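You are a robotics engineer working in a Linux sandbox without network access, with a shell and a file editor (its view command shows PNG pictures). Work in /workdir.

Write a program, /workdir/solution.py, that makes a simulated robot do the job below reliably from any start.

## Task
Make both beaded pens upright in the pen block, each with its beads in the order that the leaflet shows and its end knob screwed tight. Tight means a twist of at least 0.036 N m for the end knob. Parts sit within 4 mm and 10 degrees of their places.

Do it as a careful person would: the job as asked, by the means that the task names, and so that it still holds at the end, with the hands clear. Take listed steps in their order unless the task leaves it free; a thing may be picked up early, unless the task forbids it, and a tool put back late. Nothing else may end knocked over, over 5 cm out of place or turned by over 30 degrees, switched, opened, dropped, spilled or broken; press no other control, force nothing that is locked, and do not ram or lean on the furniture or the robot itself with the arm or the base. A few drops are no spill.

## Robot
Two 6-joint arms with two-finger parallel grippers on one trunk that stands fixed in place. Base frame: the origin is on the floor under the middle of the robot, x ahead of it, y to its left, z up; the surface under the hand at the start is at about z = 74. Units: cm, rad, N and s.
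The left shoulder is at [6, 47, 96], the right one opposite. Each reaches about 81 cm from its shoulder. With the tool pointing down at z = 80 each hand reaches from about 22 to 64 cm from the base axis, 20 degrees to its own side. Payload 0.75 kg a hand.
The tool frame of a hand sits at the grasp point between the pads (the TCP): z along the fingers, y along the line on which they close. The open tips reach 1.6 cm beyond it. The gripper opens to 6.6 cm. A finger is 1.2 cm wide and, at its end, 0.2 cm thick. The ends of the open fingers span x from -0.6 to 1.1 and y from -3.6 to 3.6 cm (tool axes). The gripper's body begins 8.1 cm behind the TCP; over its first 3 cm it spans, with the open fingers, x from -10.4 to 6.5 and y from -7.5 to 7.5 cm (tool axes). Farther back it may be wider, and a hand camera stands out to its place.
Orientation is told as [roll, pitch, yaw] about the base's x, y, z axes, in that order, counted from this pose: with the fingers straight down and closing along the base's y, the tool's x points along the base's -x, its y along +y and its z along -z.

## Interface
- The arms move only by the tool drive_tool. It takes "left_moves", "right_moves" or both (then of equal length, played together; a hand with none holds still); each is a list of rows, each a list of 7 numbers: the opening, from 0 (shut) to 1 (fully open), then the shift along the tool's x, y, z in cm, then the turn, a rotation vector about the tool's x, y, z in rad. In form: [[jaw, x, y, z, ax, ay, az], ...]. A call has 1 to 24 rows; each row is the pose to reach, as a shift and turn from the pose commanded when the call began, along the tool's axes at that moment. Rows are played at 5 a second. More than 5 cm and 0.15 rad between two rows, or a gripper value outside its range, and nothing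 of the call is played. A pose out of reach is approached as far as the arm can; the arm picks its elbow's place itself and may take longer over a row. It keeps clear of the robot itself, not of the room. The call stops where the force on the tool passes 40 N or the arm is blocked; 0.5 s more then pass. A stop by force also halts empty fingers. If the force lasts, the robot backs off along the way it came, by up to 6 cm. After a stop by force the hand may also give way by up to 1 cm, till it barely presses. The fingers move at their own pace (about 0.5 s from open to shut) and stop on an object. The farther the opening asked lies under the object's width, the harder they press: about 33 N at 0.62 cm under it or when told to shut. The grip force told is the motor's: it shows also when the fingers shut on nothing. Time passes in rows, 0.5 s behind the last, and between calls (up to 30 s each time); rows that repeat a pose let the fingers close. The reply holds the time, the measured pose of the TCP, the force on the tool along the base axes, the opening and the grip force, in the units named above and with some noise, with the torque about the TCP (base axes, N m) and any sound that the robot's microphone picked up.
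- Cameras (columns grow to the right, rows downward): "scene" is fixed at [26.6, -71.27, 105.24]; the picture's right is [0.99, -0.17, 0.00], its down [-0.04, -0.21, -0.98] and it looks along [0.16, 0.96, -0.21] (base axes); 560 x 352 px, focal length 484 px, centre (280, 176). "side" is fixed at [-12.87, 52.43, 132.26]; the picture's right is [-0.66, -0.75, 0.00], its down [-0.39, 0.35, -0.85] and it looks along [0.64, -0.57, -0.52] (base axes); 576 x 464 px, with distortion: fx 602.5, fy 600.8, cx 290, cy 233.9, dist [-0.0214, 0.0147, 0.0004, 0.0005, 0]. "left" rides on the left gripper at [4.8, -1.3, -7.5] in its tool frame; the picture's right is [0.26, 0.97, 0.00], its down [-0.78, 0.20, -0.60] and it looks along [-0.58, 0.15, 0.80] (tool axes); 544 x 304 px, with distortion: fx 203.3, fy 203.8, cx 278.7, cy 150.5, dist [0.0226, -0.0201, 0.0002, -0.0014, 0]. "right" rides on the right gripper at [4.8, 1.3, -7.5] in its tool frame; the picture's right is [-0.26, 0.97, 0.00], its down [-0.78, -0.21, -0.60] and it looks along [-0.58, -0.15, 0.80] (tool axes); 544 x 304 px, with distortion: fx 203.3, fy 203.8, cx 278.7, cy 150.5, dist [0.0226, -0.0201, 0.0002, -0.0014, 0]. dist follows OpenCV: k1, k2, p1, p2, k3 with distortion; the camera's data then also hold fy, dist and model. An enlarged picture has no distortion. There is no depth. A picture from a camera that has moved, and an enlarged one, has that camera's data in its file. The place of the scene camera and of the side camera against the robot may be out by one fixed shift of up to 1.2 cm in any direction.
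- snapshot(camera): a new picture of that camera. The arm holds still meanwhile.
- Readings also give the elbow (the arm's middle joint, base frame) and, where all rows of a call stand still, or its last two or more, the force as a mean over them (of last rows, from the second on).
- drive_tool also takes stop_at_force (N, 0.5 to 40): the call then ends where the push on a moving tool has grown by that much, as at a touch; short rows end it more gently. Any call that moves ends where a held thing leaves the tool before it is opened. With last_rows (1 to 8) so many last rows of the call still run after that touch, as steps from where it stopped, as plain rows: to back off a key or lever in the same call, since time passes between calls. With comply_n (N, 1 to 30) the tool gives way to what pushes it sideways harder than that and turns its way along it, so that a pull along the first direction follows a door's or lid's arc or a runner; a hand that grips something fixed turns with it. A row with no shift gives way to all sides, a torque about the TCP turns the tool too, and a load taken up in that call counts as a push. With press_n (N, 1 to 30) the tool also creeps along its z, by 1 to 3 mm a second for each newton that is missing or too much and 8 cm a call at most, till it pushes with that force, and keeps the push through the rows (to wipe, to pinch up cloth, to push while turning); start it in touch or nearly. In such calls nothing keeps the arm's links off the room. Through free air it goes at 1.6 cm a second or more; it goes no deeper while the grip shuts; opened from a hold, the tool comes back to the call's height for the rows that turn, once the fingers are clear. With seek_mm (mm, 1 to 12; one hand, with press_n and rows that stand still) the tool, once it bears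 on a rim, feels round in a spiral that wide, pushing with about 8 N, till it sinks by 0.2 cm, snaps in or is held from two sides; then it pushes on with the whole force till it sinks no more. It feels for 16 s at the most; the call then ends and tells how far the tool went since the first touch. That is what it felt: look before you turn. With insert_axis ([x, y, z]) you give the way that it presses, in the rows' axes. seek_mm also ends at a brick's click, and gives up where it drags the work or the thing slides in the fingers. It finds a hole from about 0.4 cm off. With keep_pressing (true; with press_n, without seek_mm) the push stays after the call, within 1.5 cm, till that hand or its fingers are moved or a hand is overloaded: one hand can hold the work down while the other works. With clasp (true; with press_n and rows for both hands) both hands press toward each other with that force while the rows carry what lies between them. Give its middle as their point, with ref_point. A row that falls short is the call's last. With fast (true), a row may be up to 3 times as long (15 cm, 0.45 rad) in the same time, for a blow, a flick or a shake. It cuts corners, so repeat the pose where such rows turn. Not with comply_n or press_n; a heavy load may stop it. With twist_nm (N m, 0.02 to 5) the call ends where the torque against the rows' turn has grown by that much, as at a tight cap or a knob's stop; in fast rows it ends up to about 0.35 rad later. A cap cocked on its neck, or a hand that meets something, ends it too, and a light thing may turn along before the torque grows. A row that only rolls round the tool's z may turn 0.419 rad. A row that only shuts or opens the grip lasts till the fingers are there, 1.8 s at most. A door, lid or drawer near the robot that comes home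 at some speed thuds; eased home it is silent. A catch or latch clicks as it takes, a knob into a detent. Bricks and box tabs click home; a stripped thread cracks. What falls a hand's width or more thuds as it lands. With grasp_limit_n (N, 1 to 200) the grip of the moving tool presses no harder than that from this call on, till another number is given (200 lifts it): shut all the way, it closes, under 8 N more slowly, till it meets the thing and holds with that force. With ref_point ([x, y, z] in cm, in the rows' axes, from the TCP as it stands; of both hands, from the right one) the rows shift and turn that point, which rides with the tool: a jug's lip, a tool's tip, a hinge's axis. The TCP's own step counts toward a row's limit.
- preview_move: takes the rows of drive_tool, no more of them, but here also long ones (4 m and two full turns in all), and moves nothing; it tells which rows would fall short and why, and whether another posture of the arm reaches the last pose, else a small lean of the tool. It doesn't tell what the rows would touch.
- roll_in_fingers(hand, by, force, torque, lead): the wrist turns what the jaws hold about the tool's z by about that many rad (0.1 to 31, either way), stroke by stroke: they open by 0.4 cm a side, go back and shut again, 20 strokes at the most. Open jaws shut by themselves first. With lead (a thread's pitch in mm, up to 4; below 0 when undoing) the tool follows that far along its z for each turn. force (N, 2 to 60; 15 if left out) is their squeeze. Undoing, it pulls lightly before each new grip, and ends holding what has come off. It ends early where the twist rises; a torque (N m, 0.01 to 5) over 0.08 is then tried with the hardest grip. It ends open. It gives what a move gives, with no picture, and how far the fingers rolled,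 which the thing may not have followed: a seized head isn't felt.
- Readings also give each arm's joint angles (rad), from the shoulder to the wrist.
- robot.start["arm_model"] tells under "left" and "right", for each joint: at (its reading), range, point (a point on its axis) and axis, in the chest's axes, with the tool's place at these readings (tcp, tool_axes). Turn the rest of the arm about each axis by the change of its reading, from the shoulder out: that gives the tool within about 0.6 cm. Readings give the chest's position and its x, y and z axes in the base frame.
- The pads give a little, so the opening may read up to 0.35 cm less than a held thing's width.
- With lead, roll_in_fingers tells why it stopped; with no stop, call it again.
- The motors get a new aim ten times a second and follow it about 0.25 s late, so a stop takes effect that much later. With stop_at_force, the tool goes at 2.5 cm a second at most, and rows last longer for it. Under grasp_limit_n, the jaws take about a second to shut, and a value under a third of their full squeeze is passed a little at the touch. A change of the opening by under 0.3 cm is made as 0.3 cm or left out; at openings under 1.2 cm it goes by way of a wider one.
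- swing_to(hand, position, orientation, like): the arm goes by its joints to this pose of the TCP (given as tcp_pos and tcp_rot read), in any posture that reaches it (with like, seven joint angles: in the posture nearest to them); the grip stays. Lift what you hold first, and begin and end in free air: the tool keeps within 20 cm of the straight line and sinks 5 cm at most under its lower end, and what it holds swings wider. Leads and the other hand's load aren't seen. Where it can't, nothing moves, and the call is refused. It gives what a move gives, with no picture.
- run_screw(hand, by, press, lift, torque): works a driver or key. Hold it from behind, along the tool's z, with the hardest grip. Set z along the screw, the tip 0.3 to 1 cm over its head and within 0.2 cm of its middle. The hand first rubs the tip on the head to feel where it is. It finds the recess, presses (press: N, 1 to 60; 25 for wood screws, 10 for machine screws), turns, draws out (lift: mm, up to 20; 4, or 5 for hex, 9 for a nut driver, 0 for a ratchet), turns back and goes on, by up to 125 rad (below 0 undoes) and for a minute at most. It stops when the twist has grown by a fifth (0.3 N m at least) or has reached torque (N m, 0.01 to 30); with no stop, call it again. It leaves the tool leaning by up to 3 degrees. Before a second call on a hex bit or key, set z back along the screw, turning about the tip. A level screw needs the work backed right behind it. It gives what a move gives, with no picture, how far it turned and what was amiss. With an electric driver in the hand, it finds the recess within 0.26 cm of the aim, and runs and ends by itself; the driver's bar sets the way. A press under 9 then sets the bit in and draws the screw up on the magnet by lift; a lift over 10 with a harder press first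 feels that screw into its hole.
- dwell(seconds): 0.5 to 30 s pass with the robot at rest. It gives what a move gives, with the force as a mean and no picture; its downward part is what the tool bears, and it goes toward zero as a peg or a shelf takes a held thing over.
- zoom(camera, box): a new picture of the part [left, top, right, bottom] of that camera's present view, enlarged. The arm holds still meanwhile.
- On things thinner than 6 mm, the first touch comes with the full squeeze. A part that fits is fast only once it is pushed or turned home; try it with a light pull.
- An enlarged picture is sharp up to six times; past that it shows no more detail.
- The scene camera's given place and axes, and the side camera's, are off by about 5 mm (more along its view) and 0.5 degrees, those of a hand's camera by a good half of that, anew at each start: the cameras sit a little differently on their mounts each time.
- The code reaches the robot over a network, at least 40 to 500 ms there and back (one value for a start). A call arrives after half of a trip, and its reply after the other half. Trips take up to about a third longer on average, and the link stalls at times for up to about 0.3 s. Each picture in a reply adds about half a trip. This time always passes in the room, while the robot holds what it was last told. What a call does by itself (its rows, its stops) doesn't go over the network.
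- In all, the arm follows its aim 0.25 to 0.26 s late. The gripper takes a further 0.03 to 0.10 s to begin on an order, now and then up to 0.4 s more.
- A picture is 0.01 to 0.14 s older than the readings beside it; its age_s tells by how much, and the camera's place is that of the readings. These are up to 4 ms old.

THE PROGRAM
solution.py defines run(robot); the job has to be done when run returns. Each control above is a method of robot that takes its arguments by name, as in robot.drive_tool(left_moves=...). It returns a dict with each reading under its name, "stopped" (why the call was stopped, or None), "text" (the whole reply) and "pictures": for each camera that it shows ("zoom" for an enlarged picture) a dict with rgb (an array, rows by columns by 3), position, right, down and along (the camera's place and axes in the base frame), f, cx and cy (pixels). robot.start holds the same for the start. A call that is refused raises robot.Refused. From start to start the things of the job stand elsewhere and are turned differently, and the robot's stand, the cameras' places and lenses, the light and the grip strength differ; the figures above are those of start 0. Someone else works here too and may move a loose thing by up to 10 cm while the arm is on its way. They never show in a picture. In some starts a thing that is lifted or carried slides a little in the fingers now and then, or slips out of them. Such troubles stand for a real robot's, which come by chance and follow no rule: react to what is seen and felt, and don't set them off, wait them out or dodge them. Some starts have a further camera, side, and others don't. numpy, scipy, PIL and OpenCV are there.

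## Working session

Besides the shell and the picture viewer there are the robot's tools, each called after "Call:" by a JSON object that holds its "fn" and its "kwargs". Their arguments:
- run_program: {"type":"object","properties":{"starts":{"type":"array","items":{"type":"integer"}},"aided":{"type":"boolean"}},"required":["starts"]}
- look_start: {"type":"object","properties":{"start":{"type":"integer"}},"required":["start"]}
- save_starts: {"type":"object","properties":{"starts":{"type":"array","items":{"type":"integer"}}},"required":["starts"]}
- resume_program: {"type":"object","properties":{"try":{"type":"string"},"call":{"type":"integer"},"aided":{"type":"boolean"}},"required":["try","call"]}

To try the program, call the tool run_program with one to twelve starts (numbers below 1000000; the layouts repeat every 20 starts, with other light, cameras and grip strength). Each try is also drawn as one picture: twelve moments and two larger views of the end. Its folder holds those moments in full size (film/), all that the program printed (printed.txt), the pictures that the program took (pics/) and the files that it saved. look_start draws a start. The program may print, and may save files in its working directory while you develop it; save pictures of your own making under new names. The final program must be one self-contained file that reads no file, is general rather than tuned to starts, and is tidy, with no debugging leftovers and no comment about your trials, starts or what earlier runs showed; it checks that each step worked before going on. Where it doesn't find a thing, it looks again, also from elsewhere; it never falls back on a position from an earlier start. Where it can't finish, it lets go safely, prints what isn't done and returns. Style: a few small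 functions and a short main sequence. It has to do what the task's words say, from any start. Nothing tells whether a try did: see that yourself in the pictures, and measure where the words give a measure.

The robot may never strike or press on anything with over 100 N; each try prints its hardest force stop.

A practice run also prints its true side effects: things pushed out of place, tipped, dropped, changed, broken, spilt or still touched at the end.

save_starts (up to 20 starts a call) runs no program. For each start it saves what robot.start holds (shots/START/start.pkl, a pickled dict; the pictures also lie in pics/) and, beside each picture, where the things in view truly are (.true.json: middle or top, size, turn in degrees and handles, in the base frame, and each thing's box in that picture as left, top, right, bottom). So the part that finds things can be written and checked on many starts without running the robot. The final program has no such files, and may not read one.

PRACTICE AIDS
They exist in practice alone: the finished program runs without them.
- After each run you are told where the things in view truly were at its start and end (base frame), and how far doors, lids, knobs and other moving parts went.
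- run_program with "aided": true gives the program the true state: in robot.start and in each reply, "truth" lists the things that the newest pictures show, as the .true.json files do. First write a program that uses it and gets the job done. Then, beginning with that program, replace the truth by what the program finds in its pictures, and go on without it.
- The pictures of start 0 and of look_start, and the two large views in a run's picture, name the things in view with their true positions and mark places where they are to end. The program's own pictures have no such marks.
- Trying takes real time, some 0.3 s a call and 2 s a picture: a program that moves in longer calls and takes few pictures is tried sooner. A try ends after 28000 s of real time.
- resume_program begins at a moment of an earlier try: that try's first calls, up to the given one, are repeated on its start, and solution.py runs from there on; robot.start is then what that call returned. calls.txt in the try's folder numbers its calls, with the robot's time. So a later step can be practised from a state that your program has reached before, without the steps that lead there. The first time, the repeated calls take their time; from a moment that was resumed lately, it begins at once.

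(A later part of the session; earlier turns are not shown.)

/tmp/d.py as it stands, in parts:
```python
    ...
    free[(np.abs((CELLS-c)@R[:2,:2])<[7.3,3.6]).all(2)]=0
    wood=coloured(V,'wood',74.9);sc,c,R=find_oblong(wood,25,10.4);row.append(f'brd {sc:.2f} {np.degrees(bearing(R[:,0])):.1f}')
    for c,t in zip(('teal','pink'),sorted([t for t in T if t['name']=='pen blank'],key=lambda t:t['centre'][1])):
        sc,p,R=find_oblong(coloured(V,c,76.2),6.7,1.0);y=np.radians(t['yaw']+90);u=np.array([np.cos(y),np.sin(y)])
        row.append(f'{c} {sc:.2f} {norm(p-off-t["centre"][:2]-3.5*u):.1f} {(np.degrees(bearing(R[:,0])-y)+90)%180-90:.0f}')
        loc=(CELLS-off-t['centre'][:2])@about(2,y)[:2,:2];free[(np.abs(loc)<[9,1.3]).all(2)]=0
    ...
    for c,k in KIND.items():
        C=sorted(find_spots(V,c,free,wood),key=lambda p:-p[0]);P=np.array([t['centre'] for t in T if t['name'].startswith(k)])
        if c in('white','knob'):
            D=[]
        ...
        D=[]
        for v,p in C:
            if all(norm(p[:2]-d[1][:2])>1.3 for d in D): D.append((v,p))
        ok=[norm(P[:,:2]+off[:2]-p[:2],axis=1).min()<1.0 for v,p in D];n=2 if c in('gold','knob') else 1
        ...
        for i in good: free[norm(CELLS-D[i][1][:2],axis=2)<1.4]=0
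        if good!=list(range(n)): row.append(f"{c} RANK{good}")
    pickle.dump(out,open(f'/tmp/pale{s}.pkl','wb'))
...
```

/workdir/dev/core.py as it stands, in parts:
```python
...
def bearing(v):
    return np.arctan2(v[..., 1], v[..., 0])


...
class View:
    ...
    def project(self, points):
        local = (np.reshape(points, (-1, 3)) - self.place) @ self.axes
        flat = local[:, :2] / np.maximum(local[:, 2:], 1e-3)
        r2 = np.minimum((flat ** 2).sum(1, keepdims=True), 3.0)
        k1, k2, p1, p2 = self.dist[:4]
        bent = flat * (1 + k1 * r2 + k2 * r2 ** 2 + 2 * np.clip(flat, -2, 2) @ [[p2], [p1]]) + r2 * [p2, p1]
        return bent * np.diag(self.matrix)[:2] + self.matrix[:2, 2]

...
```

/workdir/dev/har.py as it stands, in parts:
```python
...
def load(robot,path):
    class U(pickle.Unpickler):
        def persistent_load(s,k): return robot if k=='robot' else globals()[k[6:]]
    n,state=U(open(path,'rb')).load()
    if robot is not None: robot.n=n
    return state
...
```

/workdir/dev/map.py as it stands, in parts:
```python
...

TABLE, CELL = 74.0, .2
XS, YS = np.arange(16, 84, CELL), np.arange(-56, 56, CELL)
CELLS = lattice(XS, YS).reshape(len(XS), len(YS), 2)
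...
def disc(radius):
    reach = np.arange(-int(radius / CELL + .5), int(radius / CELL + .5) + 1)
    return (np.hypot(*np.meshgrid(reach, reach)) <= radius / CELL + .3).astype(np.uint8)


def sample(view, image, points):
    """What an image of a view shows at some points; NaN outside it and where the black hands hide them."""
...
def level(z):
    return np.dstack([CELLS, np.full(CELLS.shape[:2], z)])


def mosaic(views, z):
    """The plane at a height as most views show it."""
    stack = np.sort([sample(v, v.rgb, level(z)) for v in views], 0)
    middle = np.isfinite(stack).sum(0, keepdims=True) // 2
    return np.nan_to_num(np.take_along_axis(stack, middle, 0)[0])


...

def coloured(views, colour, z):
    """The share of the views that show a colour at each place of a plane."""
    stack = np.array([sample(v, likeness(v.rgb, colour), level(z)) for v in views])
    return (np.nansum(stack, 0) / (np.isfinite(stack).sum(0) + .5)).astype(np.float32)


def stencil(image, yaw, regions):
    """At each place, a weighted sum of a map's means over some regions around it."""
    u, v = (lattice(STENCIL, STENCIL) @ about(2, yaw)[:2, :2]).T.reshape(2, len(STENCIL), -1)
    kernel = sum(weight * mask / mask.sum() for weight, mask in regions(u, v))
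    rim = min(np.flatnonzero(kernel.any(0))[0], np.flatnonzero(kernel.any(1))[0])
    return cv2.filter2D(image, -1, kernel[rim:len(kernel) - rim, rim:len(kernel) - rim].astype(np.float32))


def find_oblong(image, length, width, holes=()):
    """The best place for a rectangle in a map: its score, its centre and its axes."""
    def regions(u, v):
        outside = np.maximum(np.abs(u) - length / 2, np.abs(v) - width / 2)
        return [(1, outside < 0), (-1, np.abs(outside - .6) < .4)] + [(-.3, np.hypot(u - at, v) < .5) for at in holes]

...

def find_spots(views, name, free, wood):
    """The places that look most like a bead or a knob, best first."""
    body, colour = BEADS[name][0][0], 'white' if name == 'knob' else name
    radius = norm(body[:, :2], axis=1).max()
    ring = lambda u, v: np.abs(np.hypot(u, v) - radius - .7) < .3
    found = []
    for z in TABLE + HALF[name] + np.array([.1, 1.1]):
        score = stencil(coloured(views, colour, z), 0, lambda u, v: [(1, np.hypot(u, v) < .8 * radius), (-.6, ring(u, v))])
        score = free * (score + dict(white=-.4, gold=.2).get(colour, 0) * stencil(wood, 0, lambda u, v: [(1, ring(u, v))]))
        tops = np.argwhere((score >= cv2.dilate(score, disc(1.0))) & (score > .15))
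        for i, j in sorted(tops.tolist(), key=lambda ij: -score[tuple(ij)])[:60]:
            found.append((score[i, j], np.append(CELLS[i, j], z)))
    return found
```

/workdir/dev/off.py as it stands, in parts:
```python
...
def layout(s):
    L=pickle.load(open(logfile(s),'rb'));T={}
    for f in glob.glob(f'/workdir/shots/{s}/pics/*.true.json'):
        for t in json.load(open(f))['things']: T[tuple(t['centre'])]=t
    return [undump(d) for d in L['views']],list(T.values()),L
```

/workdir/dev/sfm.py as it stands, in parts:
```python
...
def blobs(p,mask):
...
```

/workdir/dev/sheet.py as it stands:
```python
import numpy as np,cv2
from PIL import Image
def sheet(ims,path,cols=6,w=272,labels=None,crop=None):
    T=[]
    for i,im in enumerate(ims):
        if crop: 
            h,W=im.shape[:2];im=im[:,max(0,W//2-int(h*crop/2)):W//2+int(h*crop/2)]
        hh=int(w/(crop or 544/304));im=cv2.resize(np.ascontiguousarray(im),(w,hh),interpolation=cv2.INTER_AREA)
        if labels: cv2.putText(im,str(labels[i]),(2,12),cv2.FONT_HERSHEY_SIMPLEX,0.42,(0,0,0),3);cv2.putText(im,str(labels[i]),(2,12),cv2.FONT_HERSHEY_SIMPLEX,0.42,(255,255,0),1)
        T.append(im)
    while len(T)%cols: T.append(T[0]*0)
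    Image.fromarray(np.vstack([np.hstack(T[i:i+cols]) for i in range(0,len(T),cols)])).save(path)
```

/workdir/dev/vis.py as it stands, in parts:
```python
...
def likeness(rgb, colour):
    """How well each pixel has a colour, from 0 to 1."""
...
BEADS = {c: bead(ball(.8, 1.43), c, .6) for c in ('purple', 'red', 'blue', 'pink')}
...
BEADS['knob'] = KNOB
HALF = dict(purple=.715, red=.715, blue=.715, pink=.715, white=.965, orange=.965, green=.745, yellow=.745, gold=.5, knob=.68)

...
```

```bash
cd /workdir; python - <<'EOF'
m=open('dev/map.py').read()
m=m.replace("(-1, np.abs(outside - .6) < .4)] + [(-.3, np.hypot(u - at, v) < .5) for at in holes]","(-1, np.abs(outside - .8) < .4)] + [(-.5, np.hypot(u - at, v) < .5) for at in holes]")
m=m[:m.index('def find_spots(')]+'''def find_spots(views, name, free, wood):
    """The places that look most like a bead or a knob, with their scores."""
    colour, radius = 'white' if name == 'knob' else name, .85 * RADIUS[name]
    core = lambda u, v: np.hypot(u, v) < radius
    ring = lambda u, v: np.abs(np.hypot(u, v) - radius - .8) < .3
    found = []
    for z in TABLE + HALF[name] + np.array([0, 1.1]):
        share = coloured(views, colour, z)
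        score = stencil(share, 0, lambda u, v: [(1, core(u, v)), (-1, ring(u, v))])
        if colour == 'white':
            tones = np.log(mosaic(views, z) + 10)
            apart = np.min([norm(stencil(tones, yaw, lambda u, v: [(1, core(u, v)), (-1, ring(u, v) & (u > 2 * np.abs(v)))]), axis=2)
                            for yaw in np.arange(8) * np.pi / 4], 0)
            score = np.maximum(score, .6 * np.minimum(apart / APART, 1) * stencil(share, 0, lambda u, v: [(1, core(u, v))]))
        score = free * (score + dict(white=-.4, gold=.2).get(colour, 0) * stencil(wood, 0, lambda u, v: [(1, ring(u, v))]))
        found += [(score[i, j], np.append(CELLS[i, j], z)) for i, j in np.argwhere((score >= cv2.dilate(score, disc(1.0))) & (score > .2))]
    return found
APART=.2
'''
open('dev/map.py','w').write(m)
v=open('dev/vis.py').read()
v=v.replace("HALF = dict(","RADIUS = {name: norm(pieces[0][0][:, :2], axis=1).max() for name, pieces in BEADS.items()}\nHALF = dict(")
open('dev/vis.py','w').write(v)
s=open('/tmp/d.py').read()
a=s.index("        if c in('white','knob'):");b=s.index("        D=[]\n        for v,p in C:")
s=s[:a]+s[b:]
s=s.replace("""        if good!=list(range(n)): row.append(f"{c} RANK{good}")""","""        bad=[i for i in range(len(D)) if not ok[i]]
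        if c in('white','knob') or good!=list(range(n)): row.append(f"{c[:3]} {'/'.join('%d'%(100*D[i][0]) for i in good)}:{100*D[bad[0]][0] if bad else 0:.0f}"+('' if good==list(range(n)) else f' RANK{good}{[D[i][1][:2].round().tolist() for i in bad[:3]]}'))""")
s=s.replace("row.append(f'brd {sc:.2f} {np.degrees(bearing(R[:,0])):.1f}')","0").replace("        row.append(f'{c} {sc:.2f} {norm","        (f'{c} {sc:.2f} {norm")
open('/tmp/d.py','w').write(s)
EOF
dev/py /tmp/d.py 0 1 2 3 4 5 6 7 8 9 > /tmp/d0.txt 2>&1 & dev/py /tmp/d.py 10 11 12 13 14 15 16 17 18 19 > /tmp/d1.txt 2>&1; wait; cat /tmp/d0.txt /tmp/d1.txt
```

```text
0 blk 0.30 [0.1 0.1] 0 whi 93:57 kno 71/66:59 16
1 blk 0.25 [-0.4  3. ] -85 pur :90 RANK[][[42.0, -15.0]] gre :75 RANK[][[58.0, -5.0]] red :84 RANK[][[28.0, -23.0], [44.0, -49.0], [44.0, -46.0]] blu :87 RANK[][[35.0, -24.0], [52.0, -40.0], [52.0, -35.0]] pin :78 RANK[][[64.0, -27.0], [44.0, 21.0], [48.0, 21.0]] ora :89 RANK[][[38.0, -8.0], [55.0, 37.0], [51.0, -18.0]] yel :73 RANK[][[58.0, -9.0], [36.0, -35.0], [41.0, -18.0]] gol :94 RANK[][[51.0, -18.0], [41.0, -18.0], [36.0, -36.0]] whi 30:57 RANK[145][[74.0, -56.0], [62.0, -19.0], [36.0, -50.0]] kno :58 RANK[][[62.0, -19.0], [74.0, -56.0], [52.0, -34.0]] 17
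2 blk 0.36 [ 0.5 -0.1] 1 whi 80:57 kno 66/64:57 16
3 blk 0.05 [-34.4  10.8] -34 pur :86 RANK[][[31.0, -6.0]] gre :73 RANK[][[30.0, -15.0]] red :69 RANK[][[51.0, -2.0], [44.0, -40.0], [43.0, -41.0]] blu :91 RANK[][[53.0, 3.0], [52.0, -34.0], [52.0, -29.0]] pin :77 RANK[][[48.0, 3.0], [43.0, 23.0], [38.0, 24.0]] ora :58 RANK[][[43.0, -23.0], [50.0, -12.0], [53.0, 42.0]] yel :68 RANK[][[59.0, -7.0], [36.0, -30.0], [35.0, -31.0]] gol :79 RANK[][[50.0, -12.0], [40.0, -12.0], [36.0, -30.0]] whi :93 RANK[][[35.0, -5.0], [67.0, -9.0], [67.0, -4.0]] kno :83 RANK[][[35.0, -5.0], [45.0, 10.0], [39.0, 12.0]] 16
4 blk 0.24 [-4.   0.1] 86 pur :71 RANK[][[47.0, -21.0]] gre :81 RANK[][[56.0, -5.0]] red :62 RANK[][[62.0, -22.0], [44.0, -40.0], [45.0, -45.0]] blu :83 RANK[][[38.0, -2.0], [52.0, -34.0], [52.0, -30.0]] pin :79 RANK[][[34.0, -16.0], [53.0, 26.0], [57.0, 23.0]] ora :69 RANK[][[60.0, -13.0], [54.0, 42.0], [51.0, -12.0]] yel :76 RANK[][[37.0, -6.0], [37.0, -30.0], [36.0, -32.0]] gol :86 RANK[][[51.0, -12.0], [41.0, -12.0], [37.0, -30.0]] whi :92 RANK[][[31.0, -8.0], [58.0, -36.0], [35.0, -40.0]] kno :88 RANK[][[31.0, -8.0], [34.0, -3.0], [37.0, 7.0]] 16
5 blk 0.21 [-24.8  25. ] 0 pur :54 RANK[][[49.0, -18.0]] gre :89 RANK[][[36.0, -4.0]] red :80 RANK[][[32.0, -27.0], [45.0, -49.0], [45.0, -53.0]] blu :92 RANK[][[35.0, -15.0], [53.0, -44.0], [53.0, -39.0]] pin :78 RANK[][[61.0, -25.0], [40.0, 26.0], [45.0, 10.0]] ora :62 RANK[][[51.0, -9.0], [51.0, -22.0], [54.0, 33.0]] yel :71 RANK[][[50.0, -26.0], [37.0, -40.0], [36.0, -41.0]] gol :81 RANK[][[51.0, -22.0], [41.0, -22.0], [50.0, -26.0]] whi :80 RANK[][[30.0, -10.0], [65.0, -10.0], [66.0, -11.0]] kno :76 RANK[][[31.0, -10.0], [37.0, -8.0], [66.0, -10.0]] 16
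6 blk 0.14 [0.1 0. ] -0 whi 72:56 kno 52/45:56 RANK[20, 31][[46.0, -45.0], [45.0, -44.0], [50.0, -40.0]] 15
7 blk 0.35 [-0.6  0.1] 1 whi 86:57 kno 67/65:57 16
8 blk 0.59 [-0.   0.2] -1 whi 87:55 kno 69/64:56 16
9 blk 0.45 [0.2 0. ] 0 whi 88:56 kno 66/62:56 16
10 blk 0.28 [-0.6  0.1] 1 whi 81:57 kno 60/59:57 16
11 blk 0.23 [-4.  -1.3] -88 pur :69 RANK[][[29.0, -5.0]] gre :92 RANK[][[41.0, -19.0]] red :78 RANK[][[40.0, -7.0], [44.0, -44.0], [44.0, -40.0]] blu :81 RANK[][[50.0, -6.0], [52.0, -34.0], [52.0, -30.0]] pin :82 RANK[][[43.0, 11.0], [43.0, 26.0], [47.0, 24.0]] ora :74 RANK[][[31.0, -14.0], [54.0, 43.0], [51.0, -13.0]] yel :76 RANK[][[55.0, -26.0], [36.0, -30.0], [40.0, -13.0]] gol :94 RANK[][[50.0, -13.0], [40.0, -13.0], [56.0, -26.0]] whi :73 RANK[][[61.0, -14.0], [43.0, -29.0], [44.0, -30.0]] kno :72 RANK[][[61.0, -14.0], [43.0, -30.0], [50.0, -33.0]] 16
12 blk 0.49 [-0.   0.1] -0 whi 75:56 kno 55/46:64 RANK[7, 39][[59.0, -14.0], [35.0, -47.0], [34.0, -45.0]] 16
13 blk 0.80 [-0.   0.4] -0 whi 87:57 kno 59/59:57 16
14 blk 0.47 [-0.1  0.4] 1 whi 56:56 kno 63/45:56 RANK[0, 43][[44.0, -32.0], [43.0, -30.0], [44.0, -29.0]] 17
15 blk 0.17 [-0.1 -0.2] 0 whi 93:58 kno 78/77:58 16
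16 blk 0.21 [0.3 0.4] 1 whi 72:57 kno 60/41:57 RANK[0, 98][[66.0, -11.0], [45.0, -29.0], [44.0, -31.0]] 16
17 blk 0.48 [-0.   0.1] -1 whi 77:56 kno 45/44:57 RANK[34, 42][[50.0, -30.0], [35.0, -41.0], [51.0, -33.0]] 15
18 blk 0.45 [-0.2  0.1] 0 whi 77:57 kno 56/56:57 RANK[0, 5][[44.0, -30.0], [50.0, -30.0], [43.0, -31.0]] 15
19 blk 0.50 [-0.6 -0.2] 1 whi 89:56 kno 71/64:58 16
```

```bash
cd /workdir; python - <<'EOF'
m=open('dev/map.py').read()
m=m.replace("return [(1, outside < 0), (-1, np.abs(outside - .8) < .4)] + [(-.5, np.hypot(u - at, v) < .5) for at in holes]",
"return [(1, outside < -.1), (-.5, np.abs(outside - .9) < .5)] + [(-.25, np.hypot(u - at, v) < .5) for at in holes]")
open('dev/map.py','w').write(m)
EOF
cat > /tmp/w.py <<'EOF'
import os;os.environ['PARTS']='core vis map'
exec(open('/workdir/dev/off.py').read())
for s in map(int,sys.argv[1:]):
    V,T,L=layout(s);z=74.95;radius=.9
    sc,c,R=find_oblong(coloured(V,'white',77.7),14,6.6,(-4,4));t=[t for t in T if t['name']=='pen block'][0];off=c-t['centre'][:2]
    core = lambda u, v: np.hypot(u, v) < radius*.7
    ring = lambda u, v: np.abs(np.hypot(u, v) - 1.6) < .3
    share=stencil(coloured(V,'white',z),0,lambda u,v:[(1,core(u,v))]);tones=np.log(mosaic(V,z)+10)
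    S=np.array([stencil(tones, yaw, lambda u, v: [(1, core(u, v)), (-1, ring(u, v) & (u > 2 * np.abs(v)))]) for yaw in np.arange(8) * np.pi / 4])
    out=f'{s} blk {sc:.2f} {off} '
    for score in (share*np.sort(S.mean(3),0)[1],):
        score=np.maximum(score,0).astype(np.float32)*(np.abs(CELLS[...,1]+0)<32)*(CELLS[...,0]<66)
        P=sorted(np.argwhere((score>=cv2.dilate(score,disc(1.)))&(score>.02)).tolist(),key=lambda ij:-score[tuple(ij)])[:6]
        for i,j in P:
            t=min(T,key=lambda t:norm(t['centre'][:2]+off-CELLS[i,j]));d=norm(t['centre'][:2]+off-CELLS[i,j])
            out+=f" {t['name'][:3] if d<1 else CELLS[i,j].round().astype(int)}:{score[i,j]:.2f}"
    print(out,flush=True)
EOF
dev/py /tmp/w.py 14 1 3 4 5 > /tmp/d0.txt 2>&1 & dev/py /tmp/w.py 6 11 12 15 16 17 > /tmp/d1.txt 2>&1; wait; cat /tmp/d0.txt /tmp/d1.txt
```

```text
14 blk 0.66 [-0.1  0.4]  [ 17 -32]:0.42 [36 -1]:0.30 [ 54 -28]:0.22 [ 38 -28]:0.21 [39 -1]:0.20 [ 64 -18]:0.19
1 blk 0.58 [-0.  -0.6]  lar:0.34 [49 -8]:0.27 [ 64 -21]:0.17 [ 17 -30]:0.14 [ 63 -17]:0.13 [43 21]:0.13
3 blk 0.39 [-1.  0.]  [ 53 -28]:0.23 lar:0.21 [ 37 -28]:0.18 [ 64 -19]:0.18 [55 10]:0.18 [58 10]:0.17
4 blk 0.53 [-0.2 -0.7]  [47  2]:0.25 [ 54 -29]:0.23 lar:0.21 [ 65 -17]:0.19 [ 38 -29]:0.19 [49  1]:0.15
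5 blk 0.55 [-0.2  0. ]  [ 41 -17]:0.31 [ 42 -19]:0.20 [ 64 -20]:0.19 [ 17 -32]:0.16 [ 16 -11]:0.15 lar:0.14
6 blk 0.48 [0.1 0. ]  lar:0.26 [ 59 -11]:0.23 [ 34 -27]:0.15 [ 65 -30]:0.13 [ 34 -22]:0.13 [ 63 -12]:0.11
11 blk 0.52 [-0.6 -0.3]  lar:0.28 [ 37 -28]:0.20 [ 53 -29]:0.19 [47 -2]:0.18 [ 64 -18]:0.16 [ 55 -31]:0.15
12 blk 0.72 [-0.   0.1]  [ 16 -15]:0.34 [18 15]:0.23 lar:0.22 [46 -9]:0.21 [ 66 -22]:0.18 [16 -5]:0.17
15 blk 0.57 [-0.1 -0.2]  [50 -9]:0.34 lar:0.32 [65  1]:0.15 [ 65 -28]:0.15 [65  8]:0.13 [65 -9]:0.12
16 blk 0.59 [0.3 0.4]  [ 17 -14]:0.40 lar:0.24 [47 -2]:0.23 [ 66 -11]:0.23 [ 55 -29]:0.20 [ 39 -28]:0.18
17 blk 0.58 [-0.   0.1]  [ 16 -12]:0.40 lar:0.34 [ 17 -31]:0.27 [ 16 -15]:0.24 [ 54 -29]:0.23 [ 64 -12]:0.20
```

```bash
cd /workdir; cat > /tmp/c.py <<'EOF'
import os;os.environ['PARTS']='core vis map'
exec(open('/workdir/dev/off.py').read())
rows=[]
for s,p in ((14,[33.5,-24.8,75]),(11,[57.0,20.8,74.7])):
    V,T,L=layout(s);p=np.array(p);ims=[]
    for v in sorted(V,key=lambda v:norm(v.place-p)):
        px=v.project(p)[0]
        if not (np.abs(px-[272,152])<[268,148]).all(): continue
        r=3*v.f/norm(v.place-p);M=np.array([[r/75,0,px[0]-r],[0,r/75,px[1]-r]])
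        ims.append(cv2.warpAffine(v.rgb,M,(150,150),flags=cv2.WARP_INVERSE_MAP|cv2.INTER_CUBIC))
    print(s,len(ims));ims=(ims+[ims[0]*0]*10)[:10];rows.append(np.hstack(ims))
cv2.imwrite('v/m.jpg',np.vstack(rows)[...,::-1])
EOF
dev/py /tmp/c.py
```

```text
14 12
11 21
```

View /workdir/v/m.jpg

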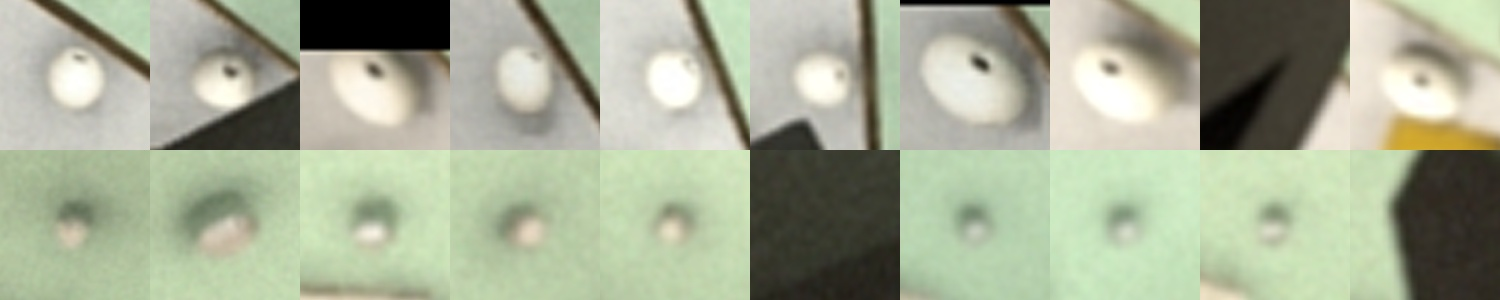

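```bash
cd /workdir; cat > /tmp/w.py <<'EOF'
import os;os.environ['PARTS']='core vis map'
exec(open('/workdir/dev/off.py').read())
def bright(views,z,radius):
    stack=[]
    for v in views:
        tone=sample(v,cv2.GaussianBlur(np.log(v.rgb[...,0].astype(np.float32)+10),(0,0),.7),level(z))
        known=np.isfinite(tone);tone=np.nan_to_num(tone,nan=9)
        core=cv2.morphologyEx(tone,cv2.MORPH_OPEN,disc(.5*radius))
        hat=core-cv2.morphologyEx(tone,cv2.MORPH_OPEN,disc(1.35*radius))
        stack.append(np.where(known,np.tanh(hat/.1),np.nan))
    return (np.nansum(stack,0)/(np.isfinite(stack).sum(0)+.5)).astype(np.float32)
for s in map(int,sys.argv[1:]):
    V,T,L=layout(s);z=74.95;radius=.9
    sc,c,R=find_oblong(coloured(V,'white',77.7),14,6.6,(-4,4));t=[t for t in T if t['name']=='pen block'][0];off=c-t['centre'][:2]
    free=~(np.abs((CELLS-c)@R[:2,:2])<[7.3,3.6]).all(2)
    core = lambda u, v: np.hypot(u, v) < radius*.85
    ring = lambda u, v: np.abs(np.hypot(u, v) - 1.7) < .3
    share=coloured(V,'white',z);B=bright(V,z,1.05)
    out=f'{s} '
    for score in (stencil(share*B,0,lambda u,v:[(1,core(u,v)),(-1,ring(u,v))]),):
        score=np.maximum(score,0).astype(np.float32)*free*(CELLS[...,0]>24)
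        P=sorted(np.argwhere((score>=cv2.dilate(score,disc(1.)))&(score>.02)).tolist(),key=lambda ij:-score[tuple(ij)])[:6]
        for i,j in P:
            t=min(T,key=lambda t:norm(t['centre'][:2]+off-CELLS[i,j]));d=norm(t['centre'][:2]+off-CELLS[i,j])
            out+=f" {t['name'][:3] if d<1 else CELLS[i,j].round().astype(int)}:{score[i,j]:.2f}"
    print(out,flush=True)
EOF
dev/py /tmp/w.py 14 1 3 4 5 > /tmp/d0.txt 2>&1 & dev/py /tmp/w.py 6 11 12 15 16 17 > /tmp/d1.txt 2>&1; wait; cat /tmp/d0.txt /tmp/d1.txt
```

```text
14  [ 45 -30]:0.59 lar:0.54 [ 53 -44]:0.49 [ 53 -40]:0.45 [ 59 -41]:0.43 [ 37 -40]:0.43
1  lar:0.68 [ 44 -36]:0.61 [ 59 -44]:0.55 [ 53 -46]:0.55 [ 58 -47]:0.54 [ 37 -46]:0.51
3  lar:0.74 [ 44 -30]:0.59 [ 36 -40]:0.52 [ 58 -41]:0.51 [ 58 -38]:0.49 [ 52 -40]:0.47
4  lar:0.64 [ 44 -30]:0.55 [ 58 -42]:0.49 [ 37 -40]:0.47 [ 58 -38]:0.45 [ 53 -45]:0.44
5  [ 45 -40]:0.59 lar:0.50 [ 59 -51]:0.50 [ 37 -50]:0.49 [ 59 -48]:0.48 [ 53 -50]:0.48
6  lar:0.75 [ 45 -40]:0.58 [ 59 -48]:0.54 [ 45 -45]:0.54 [ 53 -50]:0.50 [ 59 -52]:0.49
11  lar:0.82 [ 44 -30]:0.58 [ 36 -40]:0.54 [ 58 -42]:0.53 [ 58 -39]:0.51 [ 52 -40]:0.48
12  lar:0.76 [ 45 -35]:0.59 [ 59 -47]:0.54 [ 53 -45]:0.52 [ 59 -43]:0.50 [65 39]:0.47
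15  lar:0.70 [ 45 -40]:0.66 [ 37 -50]:0.66 [ 37 -54]:0.55 [ 53 -50]:0.53 [ 45 -44]:0.53
16  lar:0.64 [ 38 -40]:0.62 [ 45 -30]:0.60 [ 46 -34]:0.54 [ 54 -44]:0.53 [ 60 -38]:0.52
17  lar:0.78 [ 59 -38]:0.60 [ 59 -42]:0.59 [ 53 -40]:0.55 [ 53 -45]:0.54 [ 45 -30]:0.52
```

```bash
cd /workdir; python - <<'EOF'
m=open('dev/map.py').read()
a=m.index('def coloured(');b=m.index('def stencil(')
m=m[:a]+'''def average(maps):
    """The mean of the views' maps, a little less where few views see a place."""
    return (np.nansum(maps, 0) / (np.isfinite(maps).sum(0) + .5)).astype(np.float32)


def coloured(views, colour, z):
    """The share of the views that show a colour at each place of a plane."""
    return average([sample(v, likeness(v.rgb, colour), level(z)) for v in views])


def gleaming(views, radius, z):
    """The share of the views that show a bright spot of some size at each place of a plane."""
    maps = []
    for view in views:
        tone = sample(view, cv2.GaussianBlur(np.log(view.rgb[..., 0] + 10.0), (0, 0), .7), level(z))
        spot, around = (cv2.morphologyEx(np.nan_to_num(tone, nan=9), cv2.MORPH_OPEN, disc(k * radius)) for k in (.5, 1.35))
        maps.append(np.tanh((spot - around) / .1) + 0 * tone)
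    return average(maps)


'''+m[b:m.index('def find_spots(')]+'''def blobs(image, radius, inside=1, outside=-1):
    return stencil(image, 0, lambda u, v: [(inside, np.hypot(u, v) < .85 * radius), (outside, np.abs(np.hypot(u, v) - radius - .7) < .3)])


def summits(score, least):
    """The cells of a map's local maxima, best first."""
    return sorted(map(tuple, np.argwhere((score >= cv2.dilate(score, disc(1.0))) & (score > least))), key=lambda at: -score[at])


def find_spots(views, name, free):
    """The places that look most like a bead or a knob, best first."""
    colour, radius, heights = ('white', .55, (1.2, 2.1)) if name == 'knob' else (name, RADIUS[name], (.9, 1.9))
    on_wood = blobs(coloured(views, 'wood', BOARD), radius, 0, dict(white=-.4, gold=.2).get(colour, 1e-3))
    scores = []
    for z in TABLE + np.array(heights):
        share = coloured(views, colour, z)
        scores.append(blobs(share, radius) + on_wood)
        if name == 'white':
            scores[-1] = np.maximum(scores[-1], blobs(share * gleaming(views, radius, z), .9, 1, -2))
    return [np.append(CELLS[at], TABLE + heights[int(scores[1][at] > scores[0][at])]) for at in summits(np.maximum(*scores) * free, .2)]
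'''
m=m.replace("TABLE, CELL = 74.0, .2","TABLE, BOARD, CELL = 74.0, 74.9, .2")
open('dev/map.py','w').write(m)
s=open('/tmp/d.py').read()
s=s.replace("C=sorted(find_spots(V,c,free,wood),key=lambda p:-p[0])","C=[(0,p) for p in find_spots(V,c,free)]").replace("if c in('white','knob') or good","if good")
open('/tmp/d.py','w').write(s)
EOF
dev/py /tmp/d.py 0 1 2 3 4 5 6 7 8 9 > /tmp/d0.txt 2>&1 & dev/py /tmp/d.py 10 11 12 13 14 15 16 17 18 19 > /tmp/d1.txt 2>&1; wait; cat /tmp/d0.txt /tmp/d1.txt; sed -n 1,60p dev/e8.py | cut -c1-260; dev/py -c "
import pickle;S=pickle.load(open('shots/0/start.pkl','rb'));print(S['arm_model']['left']['range'],S['arm_model']['right']['range'])"
```

```text
0 blk 0.61 [0.1 0.1] 0 20
1 blk 0.58 [-0.  -0.6] -1 19
2 blk 0.64 [ 0.5 -0.1] 1 18
3 blk 0.39 [-1.  0.] 0 19
4 blk 0.53 [-0.2 -0.7] -1 19
5 blk 0.55 [-0.2  0. ] 0 19
6 blk 0.48 [0.1 0. ] -0 19
7 blk 0.64 [-0.6  0.1] 1 19
8 blk 0.77 [-0.   0.2] -1 19
9 blk 0.57 [0.2 0. ] -0 19
10 blk 0.59 [-0.6  0.1] 1 20
11 blk 0.52 [-0.6 -0.3] -0 kno 0/0:0 RANK[0, 9][[60.0, -14.0], [60.0, -44.0], [56.0, -24.0]] 19
12 blk 0.72 [-0.   0.1] -0 18
13 blk 0.87 [-0.   0.4] -0 20
14 blk 0.66 [-0.1  0.4] 1 19
15 blk 0.57 [-0.1 -0.2] 0 19
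16 blk 0.59 [0.3 0.4] 1 19
17 blk 0.58 [-0.   0.1] -1 19
18 blk 0.65 [-0.2  0.1] 0 19
19 blk 0.73 [-0.6 -0.2] 1 19
def run(robot):
    robot=Rec(robot)
    S=load(robot,'/workdir/runs/017_start17/ck_cal.pkl');L,Rr=arms=S['arms']
    for a in arms: a.sag=np.zeros(6)
    for a,p,l,dh in((L,[48,4,93],.6,0),(L,[38,14,93],.1,0),(L,[55,-2,95],.8,.3),(Rr,[48,-4,93],.6,0),(Rr,[36,-12,90],.3,-.6),(Rr,[52,0,95],.75,.5)):
      for rep in range(2):
        p=np.array(p,float)+rep*.3;A=attitude(a.heading(p)+dh,l);H=rot_z(a.heading(p))
        J=lambda z:a.joints_for(p+[0,0,z],A)
        a.follow([a.joints_for(p+[-3,4-8*rep,6],A)]);a.follow([J(4),J(3)]);E=[]
        for z in(2,1.4,1.0,.7,.4,.1,-.2,-.5):
            a.follow([J(z)],rest=1);E.append(H.T@(a.pose()[0]-p-[0,0,z])*10)
        print(a.name,l);print(np.array(E).T.round(1))
      if p[0]>54: park(L)
[[-3.05433, 3.05433], [-1.81514, 1.22173], [0.0, 0.0], [0.03491, 3.10669], [-3.05433, 3.05433], [-1.8326, 2.19911], [-3.05433, 3.05433]] [[-3.05433, 3.05433], [-1.81514, 1.22173], [0.0, 0.0], [0.03491, 3.10669], [-3.05433, 3.05433], [-1.8326, 2.19911], [-3.05433, 3.05433]]
```

```bash
cd /workdir; grep -l "pen(" dev/e*.py; cat dev/e6.py | cut -c1-330
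```

```text
dev/e1.py
dev/e14.py
dev/e2.py
dev/e3.py
dev/e4.py
dev/e5.py
dev/e7.py
dev/e9.py
def run(robot):
    robot=Rec(robot)
    try: main(robot)
    finally: flush()
def info(a,tag=''):
    r=a.reply;n=a.name;print(tag,'t',r['time'],'pos',a.pose()[0],'F',r.get(n+'_mean force',r[n+'_ft_force']),'M',r[n+'_moment'],'w',a.width,r[n+'_grip_force'],{k:r[k] for k in r if 'sound' in k or 'heard' in k},r['stopped'])
def main(robot):
    S=load(robot,'/workdir/runs/011_start17/ck_held.pkl');L,Rr=arms=S['arms'];hc,hR=S['held'];hole=S['holes'][1]
    h=L.heading(hole)+.5
    z=hR[:,2];A=attitude(h,np.arccos(-z[2]));A=turn(np.cross(A@z,UP))@A;print(A@z)
    tip=hc-8.15*z
    at=lambda dz:hole+[0,0,dz]-A@tip
    L.glide(L.pose()[0]+[-4,0,6],pace=3)
    go(L,at(10),A);L.glide(at(1),A);settle(L,at(1),A);show([L.look()])
    q=None
    for l in(.7,.9):
        B=attitude(Rr.heading(hole),l);q=Rr.joints_for(hole-B[:,2]*14+[0,0,6],B)
        if q is not None:break
    Rr.follow([q],rest=3);show([Rr.look(hole+[0,0,1],2)])
    for dz in(0,-.8,-1.6,-2.2,-2.8,-3.2,-3.6,-4.0):
        L.glide(at(dz),A,pace=.4,rest=2);p,R=L.pose();info(L,f'{dz} {p+R@tip-hole}')
        if (p+R@tip-hole)[2]>dz+.5:break
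    show([Rr.look(hole+[0,0,2],4)])
    save(robot,'in',dict(S,arms=arms))
    L.grip(3);L.glide(L.pose()[0]-A[:,2]*5,A,rest=2);show([L.look()])
    show([Rr.look()]);
    for t in truth(robot): 
        if 'blank' in t['name']: print(t)
    top=hole+[0,0,13.3]
    V=observe(L,top,[(h-.8,.2,5),(h-.8,.8,5),(h,1.2,5)],2);show(V)
    save(robot,'pen',dict(S,arms=arms,V=V))
```

```bash
cd /workdir; cat dev/e13.py | cut -c1-300 | head -50
```

```text
def run(robot):
    robot=Rec(robot)
    try: main(robot)
    finally: flush()
def main(robot):
    S=load(robot,'/workdir/runs/025_start17/ck_near.pkl');L,Rr=arms=S['arms'];top=S['top'];hc,hR=S['held'];A=S['A']
    print(hc)
    def T(k,see=True):
        r=L.reply;X=[t for t in truth(robot,('right',)) if t['centre'][2]>80] if see else []
        print(k,L.pose()[0],L.q[5].round(3),L.aim[5].round(3),r['left_moment'][2],r['right_moment'][2],L.width,r['left_grip_force'],[(t['centre'],t['yaw']) for t in X],[s[:60] for s in r['text'].split('\n') if not s.startswith(('left','right_','chest','time'))])
    def roll(to,rest=1,pace=.4,**o):
        n=int(abs(to-L.aim[5])/pace)+1;rows=[[L.jaw,0,0,0,0,0,float(x)] for x in np.linspace(0,to-L.aim[5],n+1)[1:]]
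        L.aim=L.aim.copy();L.aim[5]=to
        L.note(robot.drive_tool(left_moves=rows+rows[-1:]*rest,**o))
        if L.reply['stopped']: L.aim=L.q.copy()
    L.grip(3);roll(-1.5,0);A=L.pose()[1];g=np.array([38.7,4.25,91.6])-A[:,2]*1.0
    L.glide(g+[0,0,2.5],A);L.glide(g+[0,0,1],A,rest=1);L.glide(g+[0,0,.4],A,rest=1);L.glide(g,A,rest=1);T('at')
    for g,tw in((12,.04),(12,.04),(12,.06),(20,.08),(20,.12),(33,.2),(33,None),(33,None)):
      L.grip(2.4);roll(-1.5,0);L.grip(0,grasp_limit_n=g);T('gripped',0)
      roll(.9,0,.12,**({'twist_nm':tw} if tw else {}));T((g,tw))
      M=[]
      for k in range(4): L.note(robot.dwell(seconds=1));M.append(L.reply['left_moment'][2])
      print('   ',M,L.q[5])
```

```bash
cd /workdir; grep -n -B3 -A12 "pen('" dev/e5.py | cut -c1-300 | head -50; grep -n "HOLE" dev/e5.py | cut -c1-300
```

```text
22-    t=max([t for t in T if t['name']=='pen blank'],key=lambda t:t['centre'][1]);y=np.radians(t['yaw']+90)
23-    c=np.array(t['centre']);R=rot_z(y)@rot_y(-np.pi/2)
24-    V=observe(L,c-3.5*R[:,2],[(-.8,.2,8),(.3,.4,8)],4.5)
25:    c,R,sc=fit(V,pen('pink'),c,R,.4,[.04,.04,0]);show(V,pen('pink'),c,R,'pen');print('pen',c,R[:,2],sc)
26-    save(robot,'seen',dict(arms=arms,T=T,holes=holes,pen=(c,R)))
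27-    g=c-2.0*R[:,2];A=attitude(y,np.radians(30),np.pi)
28-    L.jaw=3/6.6
29-    go(L,g+[0,0,14],A);L.glide(g+[0,0,3],A);settle(L,g+[0,0,3],A);show([L.look()])
30-    L.glide(g+[0,0,.3],A,pace=.5);settle(L,g+[0,0,.3],A)
31-    L.grip(0,grasp_limit_n=20);print(L.reply['text']);show([L.look()])
32-    p,A1=L.pose();hc,hR=A1.T@(c-p),A1.T@R
33-    L.glide(g+[0,0,15],A,rest=2);v=L.look();p,A1=L.pose(v.q)
34:    c,R,sc=fit([v],pen('pink'),p+A1@hc,A1@hR,.2,[.05,.05,0]);show([v],pen('pink'),c,R,'held');print('held',hc,hR[:,2],A1.T@(c-p),A1.T@R[:,2],sc)
35-    save(robot,'held',dict(arms=arms,T=T,holes=holes,held=(A1.T@(c-p),A1.T@R)))
21:        c1,R,sc=fit(V,HOLE,c,np.eye(3),.5,0);show(V,HOLE,c1,R,'hole');print('hole',c1,c,sc);holes.append(c1)
```

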